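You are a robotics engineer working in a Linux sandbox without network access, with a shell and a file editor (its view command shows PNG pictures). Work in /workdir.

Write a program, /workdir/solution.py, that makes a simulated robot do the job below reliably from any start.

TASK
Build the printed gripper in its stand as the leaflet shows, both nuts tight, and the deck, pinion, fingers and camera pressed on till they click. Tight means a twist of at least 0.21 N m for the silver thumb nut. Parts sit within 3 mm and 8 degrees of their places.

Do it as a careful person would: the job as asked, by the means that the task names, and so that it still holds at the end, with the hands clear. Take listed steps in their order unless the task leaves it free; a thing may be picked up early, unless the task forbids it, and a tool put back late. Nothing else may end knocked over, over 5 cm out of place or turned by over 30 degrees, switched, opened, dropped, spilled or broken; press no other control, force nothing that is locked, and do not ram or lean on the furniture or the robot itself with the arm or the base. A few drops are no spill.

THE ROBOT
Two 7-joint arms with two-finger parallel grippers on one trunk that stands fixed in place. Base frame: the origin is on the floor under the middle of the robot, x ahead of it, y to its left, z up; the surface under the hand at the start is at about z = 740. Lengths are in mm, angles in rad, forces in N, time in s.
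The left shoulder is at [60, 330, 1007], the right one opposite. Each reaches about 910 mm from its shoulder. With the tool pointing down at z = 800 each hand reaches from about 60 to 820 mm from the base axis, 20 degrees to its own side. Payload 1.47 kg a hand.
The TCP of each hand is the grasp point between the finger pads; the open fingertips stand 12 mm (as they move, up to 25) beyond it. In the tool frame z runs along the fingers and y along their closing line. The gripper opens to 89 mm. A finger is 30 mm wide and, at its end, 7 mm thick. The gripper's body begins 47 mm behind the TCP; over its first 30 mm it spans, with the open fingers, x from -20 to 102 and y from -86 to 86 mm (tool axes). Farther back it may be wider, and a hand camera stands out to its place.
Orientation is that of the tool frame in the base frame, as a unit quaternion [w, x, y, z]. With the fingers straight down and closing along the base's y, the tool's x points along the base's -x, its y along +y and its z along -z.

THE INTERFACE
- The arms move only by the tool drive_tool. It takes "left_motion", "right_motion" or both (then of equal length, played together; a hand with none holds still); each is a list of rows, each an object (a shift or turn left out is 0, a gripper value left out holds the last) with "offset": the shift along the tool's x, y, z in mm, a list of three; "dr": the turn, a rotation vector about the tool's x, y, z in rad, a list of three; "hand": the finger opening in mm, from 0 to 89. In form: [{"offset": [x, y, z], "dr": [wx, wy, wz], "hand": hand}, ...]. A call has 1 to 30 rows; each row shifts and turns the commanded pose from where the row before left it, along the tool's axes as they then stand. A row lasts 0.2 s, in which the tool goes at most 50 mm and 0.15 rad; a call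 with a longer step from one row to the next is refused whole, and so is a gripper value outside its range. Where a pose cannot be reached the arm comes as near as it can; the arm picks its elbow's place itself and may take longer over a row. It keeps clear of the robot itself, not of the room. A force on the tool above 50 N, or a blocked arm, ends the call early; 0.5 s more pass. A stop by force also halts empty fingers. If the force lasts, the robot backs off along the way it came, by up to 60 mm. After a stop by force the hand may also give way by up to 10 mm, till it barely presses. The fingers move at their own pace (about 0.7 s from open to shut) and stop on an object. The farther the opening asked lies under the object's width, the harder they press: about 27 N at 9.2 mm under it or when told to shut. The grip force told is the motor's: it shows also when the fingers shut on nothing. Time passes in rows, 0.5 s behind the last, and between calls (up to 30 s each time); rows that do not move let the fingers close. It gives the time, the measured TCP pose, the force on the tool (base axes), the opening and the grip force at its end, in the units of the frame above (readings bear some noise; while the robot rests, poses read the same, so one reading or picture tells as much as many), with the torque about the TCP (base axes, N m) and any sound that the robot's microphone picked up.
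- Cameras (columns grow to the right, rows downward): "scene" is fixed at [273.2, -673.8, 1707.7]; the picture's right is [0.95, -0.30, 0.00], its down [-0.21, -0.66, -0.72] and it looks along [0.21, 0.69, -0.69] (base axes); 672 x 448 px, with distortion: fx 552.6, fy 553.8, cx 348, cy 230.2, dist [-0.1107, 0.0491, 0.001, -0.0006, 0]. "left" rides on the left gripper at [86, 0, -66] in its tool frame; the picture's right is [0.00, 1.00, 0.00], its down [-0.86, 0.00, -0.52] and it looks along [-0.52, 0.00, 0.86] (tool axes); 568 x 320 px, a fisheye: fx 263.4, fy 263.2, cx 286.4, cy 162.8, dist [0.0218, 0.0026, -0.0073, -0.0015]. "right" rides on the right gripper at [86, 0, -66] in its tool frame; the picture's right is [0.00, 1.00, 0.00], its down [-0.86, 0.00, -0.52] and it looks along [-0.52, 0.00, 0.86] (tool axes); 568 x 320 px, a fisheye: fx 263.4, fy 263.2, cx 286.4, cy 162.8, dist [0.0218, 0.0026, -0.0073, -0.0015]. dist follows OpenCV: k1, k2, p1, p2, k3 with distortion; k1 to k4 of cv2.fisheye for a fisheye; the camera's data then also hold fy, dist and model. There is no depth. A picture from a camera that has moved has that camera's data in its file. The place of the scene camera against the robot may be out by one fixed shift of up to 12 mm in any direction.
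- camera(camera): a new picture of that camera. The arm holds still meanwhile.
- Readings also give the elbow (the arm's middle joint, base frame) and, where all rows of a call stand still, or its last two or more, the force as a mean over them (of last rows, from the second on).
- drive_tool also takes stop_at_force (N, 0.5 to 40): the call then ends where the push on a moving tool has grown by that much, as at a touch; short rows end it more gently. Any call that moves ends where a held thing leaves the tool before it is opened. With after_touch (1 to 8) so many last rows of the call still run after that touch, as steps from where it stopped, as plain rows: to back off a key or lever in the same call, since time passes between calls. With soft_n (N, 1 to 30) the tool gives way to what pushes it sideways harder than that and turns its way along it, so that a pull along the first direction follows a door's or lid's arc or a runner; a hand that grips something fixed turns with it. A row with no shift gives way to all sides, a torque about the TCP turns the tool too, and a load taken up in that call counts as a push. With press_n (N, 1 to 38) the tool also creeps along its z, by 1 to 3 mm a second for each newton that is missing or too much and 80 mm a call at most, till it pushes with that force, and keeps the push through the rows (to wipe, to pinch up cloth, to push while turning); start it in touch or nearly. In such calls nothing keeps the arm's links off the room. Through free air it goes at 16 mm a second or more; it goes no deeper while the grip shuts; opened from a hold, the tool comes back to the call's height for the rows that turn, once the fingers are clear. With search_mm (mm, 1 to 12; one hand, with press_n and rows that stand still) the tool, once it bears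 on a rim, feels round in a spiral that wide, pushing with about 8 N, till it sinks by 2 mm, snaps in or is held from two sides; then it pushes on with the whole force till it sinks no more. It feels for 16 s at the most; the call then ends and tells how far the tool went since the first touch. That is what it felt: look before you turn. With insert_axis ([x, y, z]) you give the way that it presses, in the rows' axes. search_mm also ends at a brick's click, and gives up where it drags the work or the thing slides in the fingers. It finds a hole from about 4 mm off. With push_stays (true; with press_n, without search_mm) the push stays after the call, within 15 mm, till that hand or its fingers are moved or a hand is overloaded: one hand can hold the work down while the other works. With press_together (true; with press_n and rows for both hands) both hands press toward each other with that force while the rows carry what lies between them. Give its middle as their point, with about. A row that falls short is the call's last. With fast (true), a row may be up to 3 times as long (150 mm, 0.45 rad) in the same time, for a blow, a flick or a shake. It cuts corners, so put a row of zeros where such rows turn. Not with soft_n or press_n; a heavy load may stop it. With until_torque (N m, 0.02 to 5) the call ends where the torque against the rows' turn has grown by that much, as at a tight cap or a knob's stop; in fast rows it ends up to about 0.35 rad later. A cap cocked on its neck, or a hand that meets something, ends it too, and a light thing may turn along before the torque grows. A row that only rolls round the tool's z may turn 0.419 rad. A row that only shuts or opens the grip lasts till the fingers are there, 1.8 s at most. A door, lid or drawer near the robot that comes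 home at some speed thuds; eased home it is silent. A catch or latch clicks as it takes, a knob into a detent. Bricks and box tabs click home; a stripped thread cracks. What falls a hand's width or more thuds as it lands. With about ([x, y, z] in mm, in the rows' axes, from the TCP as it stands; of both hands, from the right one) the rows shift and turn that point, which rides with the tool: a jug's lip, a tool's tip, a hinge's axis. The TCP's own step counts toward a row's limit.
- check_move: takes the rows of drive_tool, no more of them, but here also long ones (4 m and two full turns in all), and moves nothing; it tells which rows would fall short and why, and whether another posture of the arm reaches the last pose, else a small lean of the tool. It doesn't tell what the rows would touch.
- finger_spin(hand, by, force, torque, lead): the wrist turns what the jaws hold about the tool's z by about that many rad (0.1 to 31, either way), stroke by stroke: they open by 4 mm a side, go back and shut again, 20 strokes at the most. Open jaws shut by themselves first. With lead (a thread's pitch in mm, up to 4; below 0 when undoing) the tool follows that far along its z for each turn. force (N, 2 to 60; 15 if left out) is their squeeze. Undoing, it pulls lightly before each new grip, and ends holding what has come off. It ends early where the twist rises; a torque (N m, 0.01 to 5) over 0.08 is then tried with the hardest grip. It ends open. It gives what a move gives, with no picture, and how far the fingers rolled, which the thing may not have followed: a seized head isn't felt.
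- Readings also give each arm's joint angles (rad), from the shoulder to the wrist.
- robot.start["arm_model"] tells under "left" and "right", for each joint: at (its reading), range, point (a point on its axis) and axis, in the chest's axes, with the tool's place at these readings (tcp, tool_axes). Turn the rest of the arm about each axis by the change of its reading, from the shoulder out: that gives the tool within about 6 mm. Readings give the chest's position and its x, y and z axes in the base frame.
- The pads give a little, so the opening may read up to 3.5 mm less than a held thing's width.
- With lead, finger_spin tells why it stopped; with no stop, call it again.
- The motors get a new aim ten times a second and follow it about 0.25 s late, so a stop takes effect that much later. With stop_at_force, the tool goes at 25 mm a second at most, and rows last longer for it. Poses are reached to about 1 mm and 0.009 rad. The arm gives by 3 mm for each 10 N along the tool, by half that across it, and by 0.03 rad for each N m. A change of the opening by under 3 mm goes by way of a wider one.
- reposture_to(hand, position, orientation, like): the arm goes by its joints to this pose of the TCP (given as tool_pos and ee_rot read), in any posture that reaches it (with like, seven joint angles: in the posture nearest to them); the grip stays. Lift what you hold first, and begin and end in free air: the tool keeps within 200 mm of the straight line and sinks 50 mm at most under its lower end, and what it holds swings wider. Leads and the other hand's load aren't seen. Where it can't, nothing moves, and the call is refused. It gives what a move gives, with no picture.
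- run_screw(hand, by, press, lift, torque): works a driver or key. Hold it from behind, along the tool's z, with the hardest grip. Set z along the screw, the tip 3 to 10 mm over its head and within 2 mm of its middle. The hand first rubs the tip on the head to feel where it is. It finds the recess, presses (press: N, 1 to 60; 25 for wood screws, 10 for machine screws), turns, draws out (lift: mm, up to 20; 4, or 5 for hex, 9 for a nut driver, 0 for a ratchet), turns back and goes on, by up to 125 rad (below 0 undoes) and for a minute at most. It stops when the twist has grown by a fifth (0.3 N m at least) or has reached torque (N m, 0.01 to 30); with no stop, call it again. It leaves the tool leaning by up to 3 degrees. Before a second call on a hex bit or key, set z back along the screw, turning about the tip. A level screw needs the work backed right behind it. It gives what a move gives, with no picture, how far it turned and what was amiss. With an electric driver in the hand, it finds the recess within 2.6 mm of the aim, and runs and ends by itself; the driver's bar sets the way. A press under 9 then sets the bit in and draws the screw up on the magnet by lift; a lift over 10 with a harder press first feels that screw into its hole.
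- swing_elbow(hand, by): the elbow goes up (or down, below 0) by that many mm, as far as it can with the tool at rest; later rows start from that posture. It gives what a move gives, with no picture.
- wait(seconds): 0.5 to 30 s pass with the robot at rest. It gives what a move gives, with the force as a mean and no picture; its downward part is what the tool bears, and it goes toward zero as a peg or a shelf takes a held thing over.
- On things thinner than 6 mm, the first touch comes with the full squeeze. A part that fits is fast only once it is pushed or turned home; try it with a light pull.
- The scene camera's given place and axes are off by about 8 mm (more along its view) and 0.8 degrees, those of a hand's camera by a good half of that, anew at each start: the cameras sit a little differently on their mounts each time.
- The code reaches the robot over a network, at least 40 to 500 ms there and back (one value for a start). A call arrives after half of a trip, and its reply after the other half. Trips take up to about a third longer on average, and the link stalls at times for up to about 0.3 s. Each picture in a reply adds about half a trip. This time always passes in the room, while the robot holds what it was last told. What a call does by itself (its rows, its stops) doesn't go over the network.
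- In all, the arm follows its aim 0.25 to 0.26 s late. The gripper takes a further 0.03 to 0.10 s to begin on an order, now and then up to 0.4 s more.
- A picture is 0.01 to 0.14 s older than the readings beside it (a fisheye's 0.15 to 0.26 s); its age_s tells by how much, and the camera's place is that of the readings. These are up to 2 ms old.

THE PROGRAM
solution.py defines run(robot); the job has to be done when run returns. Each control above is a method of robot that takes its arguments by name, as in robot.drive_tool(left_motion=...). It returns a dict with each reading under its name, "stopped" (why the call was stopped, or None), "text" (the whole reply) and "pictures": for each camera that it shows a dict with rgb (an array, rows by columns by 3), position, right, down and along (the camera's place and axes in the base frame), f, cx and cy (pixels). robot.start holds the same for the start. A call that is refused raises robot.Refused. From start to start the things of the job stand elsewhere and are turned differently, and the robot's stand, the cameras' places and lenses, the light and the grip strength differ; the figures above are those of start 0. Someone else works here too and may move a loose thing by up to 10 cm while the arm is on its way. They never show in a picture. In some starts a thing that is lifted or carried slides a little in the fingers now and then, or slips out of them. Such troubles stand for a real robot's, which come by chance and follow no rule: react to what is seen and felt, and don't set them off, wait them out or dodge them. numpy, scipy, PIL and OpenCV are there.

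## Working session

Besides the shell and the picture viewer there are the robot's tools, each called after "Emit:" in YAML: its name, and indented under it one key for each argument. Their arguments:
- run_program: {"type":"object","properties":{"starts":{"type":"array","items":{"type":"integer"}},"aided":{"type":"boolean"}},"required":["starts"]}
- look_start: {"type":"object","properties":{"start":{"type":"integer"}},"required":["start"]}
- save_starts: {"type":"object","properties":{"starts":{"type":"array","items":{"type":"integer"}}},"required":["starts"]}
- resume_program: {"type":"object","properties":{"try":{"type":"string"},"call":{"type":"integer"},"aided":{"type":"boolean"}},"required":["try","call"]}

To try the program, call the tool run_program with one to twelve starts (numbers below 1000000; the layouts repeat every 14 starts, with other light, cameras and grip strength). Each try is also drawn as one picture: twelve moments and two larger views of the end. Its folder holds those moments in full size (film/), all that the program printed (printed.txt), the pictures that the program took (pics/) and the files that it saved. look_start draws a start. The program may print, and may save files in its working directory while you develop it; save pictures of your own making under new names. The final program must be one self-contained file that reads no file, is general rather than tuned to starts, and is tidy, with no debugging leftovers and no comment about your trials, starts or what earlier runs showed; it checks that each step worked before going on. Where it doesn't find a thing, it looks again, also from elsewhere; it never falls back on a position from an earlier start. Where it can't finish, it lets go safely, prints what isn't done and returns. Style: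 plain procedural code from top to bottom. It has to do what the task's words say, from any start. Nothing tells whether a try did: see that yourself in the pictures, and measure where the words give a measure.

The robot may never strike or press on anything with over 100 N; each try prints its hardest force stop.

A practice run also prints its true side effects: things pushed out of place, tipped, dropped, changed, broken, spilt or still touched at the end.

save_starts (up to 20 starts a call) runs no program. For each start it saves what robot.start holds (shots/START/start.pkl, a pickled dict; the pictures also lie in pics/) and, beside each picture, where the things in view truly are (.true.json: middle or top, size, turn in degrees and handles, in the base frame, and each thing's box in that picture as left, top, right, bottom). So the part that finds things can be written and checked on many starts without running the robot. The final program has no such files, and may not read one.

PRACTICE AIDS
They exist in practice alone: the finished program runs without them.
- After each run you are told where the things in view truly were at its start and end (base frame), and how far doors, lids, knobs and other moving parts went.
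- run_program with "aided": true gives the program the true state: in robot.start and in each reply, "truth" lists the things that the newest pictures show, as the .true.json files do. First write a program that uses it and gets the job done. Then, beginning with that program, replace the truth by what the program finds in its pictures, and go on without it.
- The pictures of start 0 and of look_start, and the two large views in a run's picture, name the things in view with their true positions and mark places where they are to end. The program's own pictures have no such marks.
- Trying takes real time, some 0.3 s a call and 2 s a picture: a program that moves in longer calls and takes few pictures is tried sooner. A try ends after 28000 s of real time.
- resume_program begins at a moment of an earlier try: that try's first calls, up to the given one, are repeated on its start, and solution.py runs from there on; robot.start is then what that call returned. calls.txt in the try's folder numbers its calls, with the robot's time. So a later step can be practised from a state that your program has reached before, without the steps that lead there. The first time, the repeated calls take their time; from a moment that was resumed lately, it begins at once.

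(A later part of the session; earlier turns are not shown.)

```bash
cd /workdir; cat src/30_vision.py src/35_find.py src/40_travel.py
```

```text
# ---------------------------------------------------------------- pictures

MOUNT = shift(86.4, 0, -66) @ turn(y=-31.08) @ turn(z=90)  # a hand camera's nominal pose in its tool's frame


def as_view(hand, picture):
    """A hand camera's picture, with the camera's nominal pose and the tool's pose."""
    u, _, vt = np.linalg.svd(np.array([picture[k] for k in ("right", "down", "along")], float).T)
    nominal = shift(*picture["position"])
    nominal[:3, :3] = u @ vt
    return dict(hand=hand, nominal=nominal, tool=nominal @ inv(MOUNT), opening=opening_of(hand), rgb=picture["rgb"],
                tone=np.sqrt(picture["rgb"].astype(np.float32) * 255), focal=np.array([picture["f"], picture["fy"]]),
                centre=np.array([picture["cx"], picture["cy"]]), dist=np.array(picture["dist"], float))


def camera_pose(view):
    return view["nominal"] @ W["camera_error"][view["hand"]]


def pixels(view, points):
    """Where points in the camera's frame show in its fisheye picture."""
    r = np.hypot(points[..., 0], points[..., 1]) + 1e-9
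    angle = np.minimum(np.arctan2(r, points[..., 2]), 1.5)
    scale = angle * np.polyval(np.r_[view["dist"][::-1], 1], angle * angle) / r
    return points[..., :2] * scale[..., None] * view["focal"] + view["centre"]


def in_picture(view, uv, border=4):
    h, w = view["rgb"].shape[:2]
    return ((np.abs(uv[..., 0] - w / 2) < w / 2 - border) & (np.abs(uv[..., 1] - h / 2) < h / 2 - border)
            & (np.linalg.norm((uv - view["centre"]) / view["focal"], axis=-1) < 1.0))


def sample(image, uv):
    """The image's values at the given pixels, which may be in an array of any shape."""
    flat = uv.reshape(-1, 2).astype(np.float32)
    padded = np.resize(flat, (len(flat) // 1000 + 1, 1000, 2))
    values = cv2.remap(image, padded, None, cv2.INTER_LINEAR, borderMode=cv2.BORDER_REPLICATE)
    return values.reshape((-1,) + image.shape[2:])[:len(flat)].reshape(uv.shape[:-1] + image.shape[2:])


def hidden(hulls, points, eye, margin=-0.05):
    """Which points have one of the convex hulls between them and the eye."""
    rays = eye - points
    covered = np.zeros(len(points), bool)
    for normals, offsets in hulls:
        rate = rays @ normals.T
        t = (offsets + margin - points @ normals.T) / np.where(np.abs(rate) < 1e-9, 1e-9, rate)
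        covered |= np.maximum(np.where(rate < 0, t, -1).max(1), 1e-3) < np.where(rate >= 0, t, 1).min(1)
    return covered


def behind(view, T, points, others=()):
    """Which points of a thing at T are out of the picture, or behind the fingers or other things."""
    eye, world = camera_pose(view)[:3, 3], apply(T, points)
    covered = ~in_picture(view, pixels(view, apply(inv(camera_pose(view)), world)))
    if "fingers" not in view:
        view["fingers"] = [faces(s) for s in hand_solids(view["opening"])[5:]]
    back = inv(view["tool"])
    covered |= hidden(view["fingers"], apply(back, world), apply(back, eye), 0.8)
    for kind, U in others:
        back, other = inv(U), SHAPES[kind]
        local, local_eye = apply(back, world), apply(back, eye)
        ray = local.mean(0) - local_eye
        miss = np.linalg.norm(np.cross(other["middle"] - local_eye, ray)) / np.linalg.norm(ray)
        if miss < (np.linalg.norm(other["size"]) + np.linalg.norm(np.ptp(local, axis=0))) / 2:
            covered |= hidden(other["hulls"], local, local_eye, -0.3)
    return covered


def visible_edges(kind, T, view, others=(), every=1):
    """Points on the part's edges that the view shows, and the edges' directions, in the part's frame."""
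    s = SHAPES[kind]
    eye = apply(inv(T), camera_pose(view)[:3, 3])
    facing1, facing2 = (np.sum((eye - s["points"]) * s[n], axis=1) > 0 for n in ("n1", "n2"))
    k = np.flatnonzero(np.where(s["smooth"], facing1 != facing2, facing1 | facing2))[::every]
    k = k[~hidden(s["hulls"], s["points"][k], eye)]
    k = k[~behind(view, T, s["points"][k], others)] if len(k) else k
    return s["points"][k], s["along"][k]


def edge_pixels(view, to_camera, points, along):
    """The pixels of edge points and the edges' normals in the picture."""
    uv = pixels(view, apply(to_camera, points))
    tangent = pixels(view, apply(to_camera, points + 0.1 * along)) - uv
    return uv, tangent[:, ::-1] * [1, -1] / (np.linalg.norm(tangent, axis=1, keepdims=True) + 1e-9)


def nearest_edges(view, uv, normals, spread):
    """How far along each normal the likeliest edge of the picture lies, and its contrast."""
    s = np.arange(-2 * spread - 1, 2 * spread + 1.01, 0.5)
    across = uv[:, None] + s[:, None] * normals[:, None]
    side = normals[:, None, ::-1] * [1, -1]
    profile = sum(sample(view["tone"], across + k * side) for k in (-1, 0, 1)) / 3
    slope = np.linalg.norm(profile[:, 2:] - profile[:, :-2], axis=2)
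    peak = (slope[:, 1:-1] >= slope[:, 2:]) & (slope[:, 1:-1] > slope[:, :-2])
    merit = np.sqrt(slope[:, 1:-1]) * peak * np.exp(-0.5 * (s[2:-2] / spread) ** 2)
    i, k = np.arange(len(uv)), merit.argmax(1) + 1
    a, b, c = slope[i, k - 1], slope[i, k], slope[i, k + 1]
    return s[k + 1] + 0.25 * (a - c) / np.minimum(a - 2 * b + c, -1e-6), b * (merit.max(1) > 0)


def fit_edges(sights, frames, sigma, spreads):
    """Finds the parameters, each near 0 within its sigma, that put model edges on the pictures' edges.

    sights lists (view, points, along); frames(parameters) gives each one's pose in its camera.
    Returns the parameters and the share of the points that have an edge under them.
    """
    x, sigma = np.zeros(len(sigma)), np.asarray(sigma, float)
    free = np.flatnonzero(sigma)
    support = [np.zeros(1)]
    for spread in spreads:
        H, g, support = np.diag(sigma[free] ** -2.0), -x[free] / sigma[free] ** 2, [np.zeros(1)]
        now, varied = frames(x), [frames(x + 0.01 * np.eye(len(x))[j]) for j in free]
        for i, (view, points, along) in enumerate(sights):
            if len(points) == 0:
                continue
            uv, normals = edge_pixels(view, now[i], points, along)
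            miss, contrast = nearest_edges(view, uv, normals, spread)
            weight = np.clip((contrast - 2) / 15, 0, 1) / (1 + (2 * miss / spread) ** 2) ** 2
            J = np.array([np.sum((pixels(view, apply(f[i], points)) - uv) * normals, axis=1) / 0.01 for f in varied])
            H, g = H + (J * weight) @ J.T, g + J @ (weight * miss)
            support.append(np.clip((contrast - 2) / 6, 0, 1) * np.exp(-0.5 * (miss / 0.7) ** 2))
        x[free] += np.linalg.solve(H, g)
    return x, np.concatenate(support).mean()


def refine(kind, T, views, sigma, others=(), spreads=(3, 2, 1.5, 1, 1), axes=None):
    """Fits a part's pose near T. sigma holds its freedom along and about the axes (the base's, if none)."""
    pivot = shift(*apply(T, SHAPES[kind]["middle"]))
    if axes is not None:
        pivot[:3, :3] = axes[:3, :3]
    rest = inv(pivot) @ T
    sights = [(v,) + visible_edges(kind, T, v, others) for v in views]
    cameras = [inv(camera_pose(v)) @ pivot for v in views]
    x, support = fit_edges(sights, lambda x: [c @ nudge(x) @ rest for c in cameras], sigma, spreads)
    return pivot @ nudge(x) @ rest, support


# ---------------------------------------------------------------- finding things

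# Tints are log(red / green) and log(blue / green), less those of the table's wood.
TINTS = dict(rack=(0.44, -0.58), pinion=(0.0, -0.9), camera=(0.11, 0.7), finger=(0.83, 0.07), mast=(-1.0, 0.25),
             board=(-0.8, -0.19), deck=(-1.0, 0.66))
GREY = np.array([-0.17, 0.25])
# The range of log brightness of the grey things, less that of the wood.
GREYS = dict(tip=(-9, -0.65), case=(-1.5, 0.0), motor=(-9, 9), nut=(-0.6, 9), cover=(0.05, 9), stand=(-9, 9),
             block=(-9, -0.4))
COUNTS = dict(case=1, motor=1, deck=1, pinion=1, rack=2, cover=1, nut=2, finger=2, tip=2, board=1, mast=1, camera=1,
              block=1)
# The turn about its upright axis after which a part looks the same (0 for a round one).
PERIODS = dict(motor=90, pinion=30, cover=180, nut=0, tip=180, mast=90, camera=0, block=180, stand=180)
FLAT, FREE = (5, 5, 0, 0, 0, 10), (5, 5, 5, 10, 10, 10)  # a part's freedom on the table, and anywhere
REST_HEIGHT, SOCKET_HEIGHT = 14.3, 4.0  # of the cover on its rest and of the mast in its block


def ramp(x, x0, x1):
    return np.clip((x - x0) / (x1 - x0), 0, 1)


def tints(view):
    """The picture's tints and brightness, relative to the wood's."""
    if "tints" not in view:
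        log = np.log(cv2.GaussianBlur(view["rgb"].astype(np.float32), (0, 0), 0.6) + 6)
        tint, light = log[..., [0, 2]] - log[..., 1:2], log.mean(2)
        if view["hand"] not in W["wood"]:
            grid = np.mgrid[330:800:8, -150:420:8, W["table"]:W["table"] + 1].reshape(3, -1).T
            grid = grid[~behind(view, np.eye(4), grid)]
            W["wood"][view["hand"]] = np.median(sample(tint, pixels(view, apply(inv(camera_pose(view)), grid))), 0)
        tint = tint - W["wood"][view["hand"]]
        wood = np.linalg.norm(tint, axis=2) < 0.07
        view["tints"] = tint, light - np.median(light[wood] if wood.sum() > 500 else light)
    return view["tints"]


def likeness(view, kind):
    """How much each pixel has the colour of that kind of thing, from 0 to 1."""
    if ("like", kind) not in view:
        tint, light = tints(view)
        if kind == "wood":
            like = ramp(tint @ GREY / (GREY @ GREY), 0.5, 0.3) * ramp(np.linalg.norm(tint, axis=2), 0.35, 0.2)
            like *= ramp(light, -1.3, -0.9)
        else:
            colour = np.array(TINTS.get(kind, GREY))
            share = tint @ colour / (colour @ colour)
            aside = np.abs(tint @ [colour[1], -colour[0]]) / (colour @ colour)
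            if kind in TINTS:
                like = ramp(share, 0.3, 0.55) * ramp(aside / np.maximum(share, 0.3), 0.4, 0.2)
            else:
                like = np.maximum(ramp(share, 0.3, 0.55), ramp(light, -0.9, -1.3)) * ramp(share, 2.2, 1.7)
                like *= ramp(aside, 0.9, 0.55) * ramp(light, GREYS[kind][0] - 0.2, GREYS[kind][0])
                like *= ramp(light, GREYS[kind][1] + 0.2, GREYS[kind][1])
        view["like", kind] = (like * 255).astype(np.uint8)
    return view["like", kind] / np.float32(255)


def silhouette(kind, T, view):
    mask = np.zeros(view["rgb"].shape[:2], np.uint8)
    to_camera = inv(camera_pose(view)) @ T
    for solid in SHAPES[kind]["solids"]:
        corners = solid.reshape(-1, 3)
        uv = pixels(view, apply(to_camera, np.vstack([corners, (corners + np.roll(corners, 1, 0)) / 2])))
        cv2.fillConvexPoly(mask, cv2.convexHull(np.round(uv * 8).astype(np.int32)), 1, shift=3)
    return mask


def shown(kind, T, view, others=()):
    """The share of a part that is in the picture and not behind something else."""
    points = SHAPES[kind]["skin"]
    return 1 - behind(view, T, points[::1 + len(points) // 60], others).mean()


def colour_match(kind, T, view, others=()):
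    """Whether the part's colour fills its outline at T and ends there."""
    like, points = likeness(view, kind), SHAPES[kind]["skin"]
    points = points[~behind(view, T, points, others)]
    if len(points) < 3:
        return 0.0
    inside = sample(like, pixels(view, apply(inv(camera_pose(view)) @ T, points))).mean()
    mask = silhouette(kind, T, view)
    ring = cv2.dilate(mask, np.ones((9, 9))) > cv2.dilate(mask, np.ones((3, 3)))
    return inside * (1 - 0.8 * like[ring].mean()) if ring.any() else 0.0


def laid(kind, tilt):
    """The pose of a part that rests at that tilt, with its middle over the origin."""
    T = tilt @ shift(*-SHAPES[kind]["middle"])
    return raised(T, -apply(T, SHAPES[kind]["corners"])[:, 2].min())


def resting_poses(kind):
    """The ways a part is laid out on the table, each with the period of its turn."""
    T = laid(kind, turn(x=90 * (kind == "board")))
    return [(raised(T, z), PERIODS.get(kind, 360)) for z in (0, REST_HEIGHT)[:1 + (kind == "cover")]]


def tilted_poses(kind, directions):
    """The same with each of these directions of the part pointing down, but for those that look alike."""
    period, poses = PERIODS.get(kind, 360), []
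    for x, y, z in directions:
        around = wrap(np.degrees(np.arctan2(y, x)), period) if period > 30 and abs(z) < 0.999 else 0
        T = laid(kind, turn(y=np.degrees(np.arccos(np.clip(-z, -1, 1)))) @ turn(z=-around))
        if all(U[2, :3] @ (T @ turn(z=a))[2, :3] < 0.99 for U, _ in poses for a in range(0, 360, period or 360)):
            poses.append((T, period if abs(z) > 0.999 else 360))
    return poses


@functools.cache
def toppled_poses(kind):
    """The other ways in which a part can rest on the table."""
    if kind in ("block", "board", "cover"):
        return []
    s, stable = SHAPES[kind], []
    hull = spatial.ConvexHull(s["corners"])
    for plane in hull.equations:
        face = s["corners"][s["corners"] @ plane[:3] + plane[3] > -0.3]
        flat = np.linalg.svd(face - face.mean(0))[2][:2].T
        outline = cv2.convexHull((face @ flat).astype(np.float32))
        margin = cv2.pointPolygonTest(outline, (s["skin"].mean(0) @ flat).tolist(), True)
        if plane[2] > -0.99 and margin > -3.5 and (np.ptp(face[:, 2]) > 6 or cv2.contourArea(outline) > 100):
            stable.append((-margin, *plane[:3]))
    return tilted_poses(kind, [face[1:] for face in sorted(stable)])[:7]


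def edge_maps(view, kind, corner, size, zoom):
    """A shrunk window of the picture: its edges in 8 directions, and its likeness to the kind's colour."""
    M = np.array([[zoom, 0, -zoom * corner[0]], [0, zoom, -zoom * corner[1]]])
    tone, like = (cv2.warpAffine(cv2.GaussianBlur(image, (0, 0), 0.45 / zoom), M, (size, size),
                                 borderMode=cv2.BORDER_REPLICATE) for image in (view["tone"], likeness(view, kind)))
    gx, gy = (cv2.Sobel(tone, cv2.CV_32F, *d) / 8 for d in ((1, 0), (0, 1)))
    full = np.linalg.norm([gx, gy], axis=(0, 3)) + 1e-6
    maps = []
    for a in np.arange(8) * np.pi / 8:
        part = np.linalg.norm(gx * np.cos(a) + gy * np.sin(a), axis=2) / full
        maps.append(cv2.GaussianBlur(ramp(full, 1.5, 10) * part ** 4, (0, 0), 0.8))
    return np.array(maps), like


def search(kind, place, radius, views, rests, others=(), turns=None, freedom=FLAT):
    """The best fit of a part lying near the place in one of the resting poses: (score, pose)."""
    s = SHAPES[kind]
    extent = np.linalg.norm(s["size"]) / 2
    base = shift(place[0], place[1], W["table"])
    middle = apply(base @ rests[0][0], s["middle"])
    windows, step = [], 0.0
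    for view in views:
        to_camera = inv(camera_pose(view))
        uv = pixels(view, apply(to_camera, middle + np.vstack([np.zeros(3), np.eye(3)])))
        scale = np.linalg.norm(uv[1:] - uv[0], axis=1).max()
        zoom = min(1.0, 26 / (extent * scale))
        size = int(2.6 * zoom * scale * (extent + radius)) + 12
        corner = uv[0] - size / 2 / zoom
        windows.append((view, to_camera, corner, zoom, size, (uv[1:3] - uv[0]) * zoom,
                        *edge_maps(view, kind, corner, size, zoom)))
        step += 1.4 / (zoom * scale) / len(views)
    n = int(np.ceil(radius / step))
    moves = np.mgrid[-n:n + 1, -n:n + 1].reshape(2, -1).T * step
    skin, found = s["skin"][::1 + len(s["skin"]) // 40], []
    for index, (rest, period) in enumerate(rests):
        for angle in (np.arange(0, max(period, 1), 7.5) if turns is None else turns):
            T, score = base @ turn(z=angle) @ rest, np.zeros(len(moves))
            for view, to_camera, corner, zoom, size, jacobian, maps, like in windows:
                points, along = visible_edges(kind, T, view, others, 2)
                if len(points) < 8:
                    continue
                uv, normals = edge_pixels(view, to_camera @ T, points, along)
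                bins = np.round(np.arctan2(normals[:, 1], normals[:, 0]) * 8 / np.pi).astype(int) % 8
                uv = np.vstack([uv, pixels(view, apply(to_camera @ T, skin))])
                at = np.clip((uv - corner) * zoom + (moves @ jacobian)[:, None] + 0.5, 0, size - 1).astype(int)
                u, v, k = at[..., 0], at[..., 1], len(bins)
                score += maps[bins, v[:, :k], u[:, :k]].mean(1) * (0.3 + like[v[:, k:], u[:, k:]].mean(1))
            found.append((score.max(), index, angle, shift(*moves[score.argmax()]) @ T))
    tried, best = [], (0.0, base @ rests[0][0])
    coarse = 2 / min(w[3] for w in windows)
    for _, index, angle, T in sorted(found, key=lambda f: -f[0]):
        if len(tried) < 3 + len(rests) // 2 and all(
                i != index or abs(wrap(a - angle, max(rests[index][1], 1))) > 20 for i, a in tried):
            tried.append((index, angle))
            T, _ = refine(kind, T, views, freedom, others, (coarse, max(coarse / 2, 1.5)))
            best = max(best, judge(kind, T, views, others, freedom), key=lambda b: b[0])
    if kind in ("case", "deck"):  # these look nearly the same the other way round
        best = max((judge(kind, best[1] @ turn(z=a), views, others, freedom) for a in (0, 180)), key=lambda b: b[0])
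    return best


def judge(kind, T, views, others=(), freedom=FLAT):
    """Refines a part's pose and scores it by edges and colour: (score, pose)."""
    T, support = refine(kind, T, views, freedom, others, (2, 1.5, 1, 1))
    return support * np.sqrt(np.mean([colour_match(kind, T, v, others) for v in views])), T


def explained(kind, T, view, others=()):
    """The share of the picture's edges within a part's outline that are edges of its shape at T."""
    strength = np.linalg.norm([cv2.Sobel(view["tone"], cv2.CV_32F, *d) / 8 for d in ((1, 0), (0, 1))], axis=(0, 3))
    strength = ramp(strength, 3, 12) * cv2.dilate(silhouette(kind, T, view), np.ones((3, 3)))
    points, along = visible_edges(kind, T, view, others)
    uv = pixels(view, apply(inv(camera_pose(view)) @ T, np.vstack([points + d * along for d in (-0.6, 0, 0.6)])))
    drawn = np.zeros(strength.shape, np.uint8)
    drawn[tuple(np.round(uv[in_picture(view, uv, 2)]).astype(int).T[::-1])] = 1
    return strength[cv2.dilate(drawn, np.ones((3, 3))) > 0].sum() / (strength.sum() + 1)


def table_grid(z=0.0):
    return np.mgrid[240:1000:4, -400:680:4, 0:1][..., 0].transpose(1, 2, 0) + [0, 0, W["table"] + z]


def colour_map(kind, views, z):
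    """The likeness to a kind's colour over the table at the height z, and how many of the views show each cell."""
    grid, total, seen = table_grid(z), 0.0, 0.0
    for view in views:
        if "grid" not in view:
            cells = table_grid(10)[::2, ::2]
            clear = ~behind(view, np.eye(4), cells.reshape(-1, 3)).reshape(cells.shape[:2])
            view["grid"] = ndimage.binary_erosion(clear, border_value=1).repeat(2, 0).repeat(2, 1)
        local = apply(inv(camera_pose(view)), grid)
        weight = view["grid"] * (400 / np.linalg.norm(local, axis=2)) ** 2
        total, seen = total + weight * sample(likeness(view, kind), pixels(view, local)), seen + weight
    return total / np.maximum(seen, 1e-6), seen


def best_views(kind, T, views, count=2, others=()):
    """The views that show a part at T nearest and most fully."""
    merit = [shown(kind, T, v, others) ** 3 / np.linalg.norm(camera_pose(v)[:3, 3] - T[:3, 3]) for v in views]
    return [views[i] for i in np.argsort(merit)[::-1][:count] if merit[i] > 0.4 * max(merit)]


def candidates(kind, views, allowed, count, others=(), toppled=False):
    """Fits of a kind of part at the likeliest blobs of its colour in the allowed cells: [(score, pose)]."""
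    rests = toppled_poses(kind)[::-1] if toppled else resting_poses(kind)
    if not rests:
        return []
    size = np.abs(rests[-1][0][:3, :3]) @ SHAPES[kind]["size"]
    like, _ = colour_map(kind, views, apply(rests[-1][0], SHAPES[kind]["middle"])[2] * (1.3 if kind == "nut" else 0.8))
    width = np.sqrt(size[0] * size[1]) / 4
    blobs = ndimage.gaussian_filter(like, 0.35 * width) - 0.8 * ndimage.gaussian_filter(like, 0.9 * width)
    peaks = np.argwhere((blobs == ndimage.maximum_filter(blobs, int(width) | 1)) & (blobs > 0.03) & allowed)
    found = []
    for i, j in sorted(peaks, key=lambda p: -blobs[tuple(p)])[:count]:
        place = table_grid()[i, j]
        near = best_views(kind, shift(*place) @ rests[-1][0], views)
        if near:
            found.append(search(kind, place, 6 + 0.2 * size[:2].max(), near, rests, others))
    return found


# ---------------------------------------------------------------- keeping clear of things

FLOOR_CORNER, FLOOR_CELLS = np.array([100.0, -550.0]), (950, 1250)
BALL = np.vstack([level(circle(1, n=12), 0), level(circle(0.7, n=6), -0.7), [[0, 0, -1]]])
PARKED = dict(left=shift(330, 290, 1000) @ turn(z=180) @ DOWN, right=shift(260, -370, 930) @ turn(z=180) @ DOWN)


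@functools.cache
def grown_room(margin):
    return cv2.dilate(W["room"], np.ones((2 * margin + 1,) * 2))


def terrain(margin, without=None, more=()):
    """The heights of all things and of the room in cells of 1 mm, grown sideways by the margin."""
    things = [(kind, T, margin) for kind, T in known(without)] + list(more)
    solids = [(apply(T, s.reshape(-1, 3)), m) for kind, T, m in things for s in SHAPES[kind]["solids"]]
    ground = np.zeros(FLOOR_CELLS, np.float32)
    for corners, grow in sorted(solids, key=lambda s: s[0][:, 2].max()):
        outline = (corners[:, None, :2] + circle(grow - 0.3, n=8) - FLOOR_CORNER).reshape(-1, 2)[:, ::-1]
        cv2.fillConvexPoly(ground, cv2.convexHull(np.round(outline * 8).astype(np.int32)), corners[:, 2].max(), shift=3)
    return np.maximum(ground, grown_room(margin), out=ground)


def skyline(without=None, more=()):
    """What a hand travels over: the terrain, but no lower than a loose part that someone may have moved."""
    return np.maximum(terrain(10, without, more), W["table"] + 52)


def headroom(points, ground):
    i, j = np.clip(points[:, :2] - FLOOR_CORNER + 0.5, 0, np.subtract(FLOOR_CELLS, 1)).astype(int).T
    return np.min(points[:, 2] - ground[i, j])


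@functools.cache
def hand_skin(opening):
    """Points over the hand's surface, in the tool frame."""
    points = []
    for solid in hand_solids(opening):
        low, high = solid.min((0, 1)), solid.max((0, 1))
        counts = 2 + ((high - low) / (5 if high[2] > -20 else 9)).astype(int)
        grid = np.stack(np.meshgrid(*map(np.linspace, low, high, counts)), -1).reshape(-1, 3)
        points.append(grid[np.any((grid == low) | (grid == high), axis=1)])
    return np.vstack(points)


def arm_skin(hand, q):
    p = forward(hand, q)[1]
    return np.vstack([c + r * BALL for c, r in ((p[3], 100), ((p[3] + p[5]) / 2, 85), (p[5], 80), (p[6], 55))])


def loaded_skin(hand):
    """Points over the hand and over what it holds."""
    load = held_by(hand)
    points = hand_skin(round(opening_of(hand)))
    return points if load is None else np.vstack([points, apply(load["in_hand"], SHAPES[load["kind"]]["skin"])])


def reachable(hand, T, ground):
    q = posture(hand, T)
    return q is not None and headroom(arm_skin(hand, q), ground) > 0


def way_is_clear(hand, postures, ground):
    points = loaded_skin(hand)[::3]
    return all(headroom(np.vstack([apply(forward(hand, q)[0], points), arm_skin(hand, q)]), ground) > 8
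               for a, b in zip(postures, postures[1:])
               for q in np.linspace(a, b, int(np.abs(b - a).max() / 0.04) + 3)[1:-1])


def lifted(hand, T, height, inward):
    """T at that height over the table or more, and drawn toward the table's middle till the arm reaches it."""
    middle = np.array([430.0, 0.3 * shoulder(hand)[1], max(T[2, 3], W["table"] + height)])
    for share in np.linspace(inward, 1, 11):
        U = shift(*(middle - T[:3, 3]) * [share, share, 1]) @ T
        if posture(hand, U) is not None:
            return U
    return T


def swing(hand, T, q, splits=3):
    """Takes the arm to T and the joint angles q, in halves if the robot won't go there at once."""
    try:
        stopped = reposture(hand, T, q)
    except Refusal:
        if not splits:
            raise
        half = (joints_of(hand) + q) / 2
        swing(hand, forward(hand, half)[0], half, splits - 1)
        return swing(hand, T, q, splits - 1)
    if stopped:
        raise Trouble(f"the {hand} arm was stopped on its way: {stopped}")


def travel(hand, T):
    """Takes the hand to T by its joints, over and around what stands in the way."""
    other = HANDS[hand == "left"]
    if W["at_work"] == other:
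        W["at_work"] = None
        travel(other, PARKED[other])
    start, ground = tool_pose(hand), skyline()
    routes = [[T]]
    for inward, height in itertools.product((0, 0.3, 1), (130, 160, 200, 260, 320)):
        a, b = lifted(hand, start, height, inward), lifted(hand, T, height, inward)
        routes += [[b, T], [a, T], [a, b, T]]
    for route in routes:
        postures = [posture(hand, U) for U in route]
        if all(q is not None for q in postures) and way_is_clear(hand, [joints_of(hand)] + postures, ground):
            break
    else:
        raise Refusal(f"the {hand} hand has no clear way")
    W["at_work"] = W["at_work"] if T is PARKED[hand] else hand
    for U, q in zip(route, postures):
        swing(hand, U, q)


def look(hand):
    """A picture from the hand's camera, once the arm has come to rest."""
    command("wait", seconds=0.5)
    view = as_view(hand, W["robot"].camera(camera=hand)["pictures"][hand])
    W["bias"][hand] = view["tool"][:3, 3] - W["read"][hand + "_tool_pos"]
    return view


def look_at(hand, aim, distance, stances):
    """A picture of a point from the first (yaw, pitch) of the tool that is within reach, or None."""
    ground = skyline()
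    for yaw, pitch in stances:
        T = turn(z=yaw) @ turn(y=pitch) @ DOWN
        T = shift(*aim - apply(T @ MOUNT, [0, 0, distance])) @ T
        if headroom(apply(T, loaded_skin(hand)), ground) > 15 and reachable(hand, T, ground):
            with contextlib.suppress(Refusal):
                travel(hand, T)
                return look(hand)
    return None


def nearer_hands(point):
    return sorted(HANDS, key=lambda hand: np.linalg.norm(point - shoulder(hand)) - 60 * (hand == "left"))


def views_around(point, distance, yaws):
    """Close pictures of a point from those of these sides that a hand reaches."""
    for hand in nearer_hands(point):
        set_grip(hand, 89)
        views = [look_at(hand, point, distance, [(yaw, -10), (yaw, 5), (yaw, 25)]) for yaw in yaws]
        if any(views):
            return list(filter(None, views))
    return []
```

```bash
cd /workdir; cat src/45_survey.py
```

```text
# ---------------------------------------------------------------- the table

def stand_in(view, stand):
    """Where the corners of the stand show in a picture, and how sure that is."""
    fits = []
    for z in (-5, 0, 5):
        T = search("stand", stand[:2, 3], 14, [view], [(shift(z=z), 360)], turns=[heading(stand)])[1]
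        fits.append(refine("stand", T, [view], (3, 3, 3, 0.2, 0.2, 1), spreads=(2, 2, 1.5, 1, 1, 1)))
    T, support = max(fits, key=lambda f: f[1])
    return pixels(view, apply(inv(camera_pose(view)) @ T, SHAPES["stand"]["corners"])), support


def calibrate(stand, views):
    """Finds how the cameras truly sit on the hands from pictures of the stand. Returns the stand's pose."""
    def frames(x):
        errors = {hand: W["camera_error"][hand] @ nudge(x[6 * i + 6:]) for i, hand in enumerate(HANDS)}
        return [inv(v["nominal"] @ errors[v["hand"]]) @ stand @ nudge(x) for v in views]

    def misses(x):
        off = [(pixels(v, apply(T, SHAPES["stand"]["corners"])) - uv) * sure ** 3
               for v, T, (uv, sure) in zip(views, frames(x), seen)]
        return np.r_[np.ravel(off) / 3, x / sigma]

    seen = [stand_in(view, stand) for view in views]
    sigma = np.array([8, 8, 0.5, 0.02, 0.02, 2] + [4, 4, 4, 0.4, 0.4, 0.4] * 2)
    x = optimize.least_squares(misses, np.zeros(18), loss="soft_l1", f_scale=0.3).x
    for spreads in ((1.5, 1.5, 1), (1, 1, 1), None):
        stand = stand @ nudge(x)
        for i, hand in enumerate(HANDS):
            W["camera_error"][hand] = W["camera_error"][hand] @ nudge(x[6 * i + 6:])
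        if spreads:
            sights = [(v,) + visible_edges("stand", stand, v) for v in views]
            x, support = fit_edges(sights, frames, sigma / 4, spreads)
    return stand, support


def footprints(things, margin):
    """The cells of the table's grid that these things cover."""
    covered = np.zeros(table_grid().shape[:2], np.uint8)
    for kind, T in things:
        for solid in SHAPES[kind]["solids"]:
            outline = (apply(T, solid.reshape(-1, 3)) - table_grid()[0, 0])[:, 1::-1] * 2
            cv2.fillConvexPoly(covered, cv2.convexHull(outline.astype(np.int32)), 1, shift=3)
    return ndimage.distance_transform_edt(covered == 0) * 4 <= margin


def known(without=None):
    return [(t["kind"], t["pose"]) for t in W["things"] if t is not without and not t["hand"]]


def add_thing(kind, pose, fixed=False):
    W["things"].append(dict(kind=kind, pose=pose, fixed=fixed, hand=None, perched=False))
    return W["things"][-1]


def find_bounds(views):
    """Where the table's wood ends: at the wall to the left and at the leaflet behind the stand."""
    wood, _ = colour_map("wood", views, 0)
    x, y = table_grid()[:, 0, 0], table_grid()[0, :, 1]
    along_wall = np.percentile(wood[(x > 450) & (x < 850)], 50, axis=0)
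    along_leaflet = np.percentile(wood[:, np.abs(y - W["stand"][1, 3]) < 150], 85, axis=1)
    W["wall"] = y[(y > W["stand"][1, 3] + 200) & ((along_wall < 0.5) | (y == y[-1]))][0] - 2
    W["leaflet"] = x[(x > W["stand"][0, 3] + 150) & ((along_leaflet < 0.5) | (x == x[-1]))][0] - 2


def map_room(views):
    """The heights of the table, the wall, the leaflet and whatever else is not a known thing."""
    wood, _ = colour_map("wood", views, 0)
    clutter = ndimage.binary_opening((wood < 0.7) & ~footprints(known(), 16), np.ones((9, 9)))
    x, y = table_grid()[..., 0], table_grid()[..., 1]
    clutter &= (y < W["wall"]) & (x > 280)
    runs, _ = ndimage.label(wood[np.searchsorted(x[:, 0], W["leaflet"] + 8)] < 0.5)
    span = ndimage.binary_dilation(runs == runs[np.searchsorted(y[0], W["stand"][1, 3])], iterations=5)
    beyond = x - W["leaflet"] - np.where(span, 0, 90)
    heights = np.maximum(80 * (clutter & ~(span & (beyond > -30))), (beyond > -3) * (10 + 2.7 * beyond))
    heights = np.where(y < W["wall"], heights, 2000)
    i, j = [np.clip((np.arange(n) + a - b + 2) // 4, 0, m - 1).astype(int)
            for n, a, b, m in zip(FLOOR_CELLS, FLOOR_CORNER, table_grid()[0, 0], wood.shape)]
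    W["room"] = (W["table"] + heights[np.ix_(i, j)]).astype(np.float32)
    grown_room.cache_clear()


def missing(kind):
    return COUNTS[kind] - sum(t["kind"] == kind for t in W["things"])


def in_socket(kind, T):
    """The pose T, raised if it is that of the mast standing in its block."""
    held = kind == "mast" and lean(T) < 10 and any(k == "block" and apart(T, U) < 45 for k, U in known())
    return raised(T, W["table"] + SOCKET_HEIGHT - T[2, 3]) if held else T


def rests_at(kind, place):
    """A part's resting poses at that place, where the mast may stand in its block."""
    base = shift(*place[:2], W["table"])
    return [(inv(base) @ in_socket(kind, base @ T), period) for T, period in resting_poses(kind)]


def accept(fits, least):
    """Adds the best of these fits, (kind, score, pose), while their kind is missing and their place is free."""
    for kind, score, T in sorted(fits, key=lambda f: -f[1]):
        middle = apply(T, SHAPES[kind]["middle"])
        taken = any(within(SHAPES[k]["hulls"], apply(inv(U), [[*middle[:2], U[2, 3] + 3], middle]), 4).any()
                    for k, U in known() if {k, kind} not in ({"mast", "block"}, {"cover", "rest"}))
        mistaken = score < 0.6 and any(k == kind and np.linalg.norm(middle - m) < 20 for k, m in W["mistaken"])
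        if score > least and missing(kind) > 0 and not taken and not mistaken:
            add_thing(kind, T)["score"] = score


def find_things(views):
    """Finds the loose things anew: where they were last seen, then the surest of the rest, and toppled ones last."""
    last_seen = [(t["kind"], t["pose"]) for t in W["things"] if not (t["fixed"] or t["hand"] or t["perched"])]
    W["things"] = [t for t in W["things"] if t["fixed"] or t["hand"]]
    near = [(kind, T, best_views(kind, T, views, 2, known())) for kind, T in last_seen]
    accept([(kind, *judge(kind, T, vs, known())) for kind, T, vs in near if vs], 0.5)
    x, y = table_grid()[..., 0], table_grid()[..., 1]
    on_table = (y < W["wall"] - 5) & (x > 260) & (x < W["leaflet"] + np.where(np.abs(y - W["stand"][1, 3]) > 220, 25, -10))
    for least, extra, toppled in ((0.55, 1, False), (0.4, 5, False), (0.35, 3, True), (0.25, 3, False), (0.2, 3, True)):
        allowed = on_table & ~footprints([k for k in known() if k[0] not in ("block", "rest")], 5)
        accept([(kind, *fit) for kind in COUNTS if missing(kind) > 0
                for fit in candidates(kind, views, allowed, missing(kind) + extra, known(), toppled)], least)
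    for thing in W["things"]:
        if not thing["fixed"] and not thing["hand"]:
            thing["pose"] = in_socket(thing["kind"], thing["pose"])


def survey_views(offset=0):
    """Pictures of the whole table from above."""
    lines = [("right", -130, (420, 590, 760)), ("left", 90, (420, 590, 760)), ("left", 300, (760, 590, 420))]
    views = [look_at(hand, np.array([x - offset, y - offset, W["table"]]), 290, [(180, 22), (180, 32)])
             for hand, y, xs in lines for x in xs]
    return [view for view in views if view is not None]


def climb(kind, T, views, others):
    """Improves the fit of a part at any tilt by trying steps around it: (score, pose)."""
    best = (0.0, T)
    for _ in range(8):
        score, T = best
        pivot = shift(*apply(T, SHAPES[kind]["middle"]))
        for step in np.vstack([np.zeros(6), np.eye(6), -np.eye(6)]) * (5, 5, 5, 8, 8, 8):
            U, _ = refine(kind, pivot @ nudge(step) @ inv(pivot) @ T, views, FREE, others, (8, 6, 4, 3))
            best = max(best, judge(kind, U, views, others, FREE), key=lambda b: b[0])
        if best[0] < score + 0.01:
            break
    return best


def study(thing):
    """Finds out from all sides how a part lies that may have toppled. Forgets it if it isn't there."""
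    kind, others = thing["kind"], known(thing)
    middle = apply(thing["pose"], SHAPES[kind]["middle"])
    views, score = views_around(middle, 175, (270, 180, 90)), 0.0
    if views:
        fits = [search(kind, middle, 14, views, [rest], others) for rest in rests_at(kind, middle) + toppled_poses(kind)]
        score, T = max(fits, key=lambda f: f[0] * np.mean([explained(kind, f[1], v, others) for v in views]))
        leaning = climb(kind, T, views, others) if score < 0.5 else (0.0, T)
        if leaning[0] > max(score + 0.15, 0.45):
            (score, T), thing["perched"] = leaning, True
        thing.update(pose=T, score=score)
    if score < 0.3:
        forget(thing)
        W["mistaken"].append((kind, middle))


def colour_peaks(kind, views):
    """The places on and around the gripper that show the kind's colour from most sides."""
    grid = apply(W["stand"], np.mgrid[-132:133:4, -112:113:4, 6:140:4].transpose(1, 2, 3, 0))
    total = 0.0
    for view in views:
        like = likeness(view, kind)
        for other, T in known():
            mask = silhouette(other, T, view)
            if mask.any() and like[mask > 0].mean() > 0.3:
                like[cv2.dilate(mask, np.ones((5, 5))) > 0] = 0
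        uv = pixels(view, apply(inv(camera_pose(view)), grid))
        total = total + sample(like, uv) * in_picture(view, uv) / len(views)
    total = ndimage.gaussian_filter(total ** 2, np.sort(SHAPES[kind]["size"])[1] / 16)
    peaks = np.argwhere((total == ndimage.maximum_filter(total, 7)) & (total > 0.02))
    return [grid[tuple(p)] for p in sorted(peaks, key=lambda p: -total[tuple(p)])[:3]]


def find_fallen(kind, goal):
    """Looks for a lost part on and around the gripper, at any tilt."""
    views, others = views_around(W["stand"][:3, 3] + [0, 0, 60], 215, range(30, 360, 60)), known()
    if not views:
        raise Trouble("no camera gets a close look at the gripper")
    starts = [raised(goal, z) for z in (2, 15, 30)]
    directions = sorted((d for d in itertools.product((-1, 0, 1), repeat=3) if any(d)), key=np.linalg.norm)
    tilts = tilted_poses(kind, [d / np.linalg.norm(d) for d in directions])
    for place in colour_peaks(kind, views):
        rests = [(raised(T, place[2] - W["table"] - apply(T, SHAPES[kind]["middle"])[2]), period) for T, period in tilts]
        near = best_views(kind, shift(*place[:2], W["table"]) @ rests[0][0], views, 3, others) or views
        starts.append(search(kind, place, 10, near, rests, others, freedom=FREE)[1])
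    fits = [climb(kind, T, best_views(kind, T, views, 4, others) or views, others) for T in starts]
    fits = [(score * ramp(np.sort([shown(kind, T, v, others) for v in views])[-3:].mean(), 0.1, 0.5), T) for score, T in fits]
    for score, T in sorted(fits, key=lambda f: -f[0]):
        middle = apply(T, SHAPES[kind]["middle"])
        if score > 0.3 and all(np.linalg.norm(apply(U, SHAPES[k]["middle"]) - middle) > 10 for k, U in others if k == kind):
            add_thing(kind, T).update(score=score, perched=True)
            return
```

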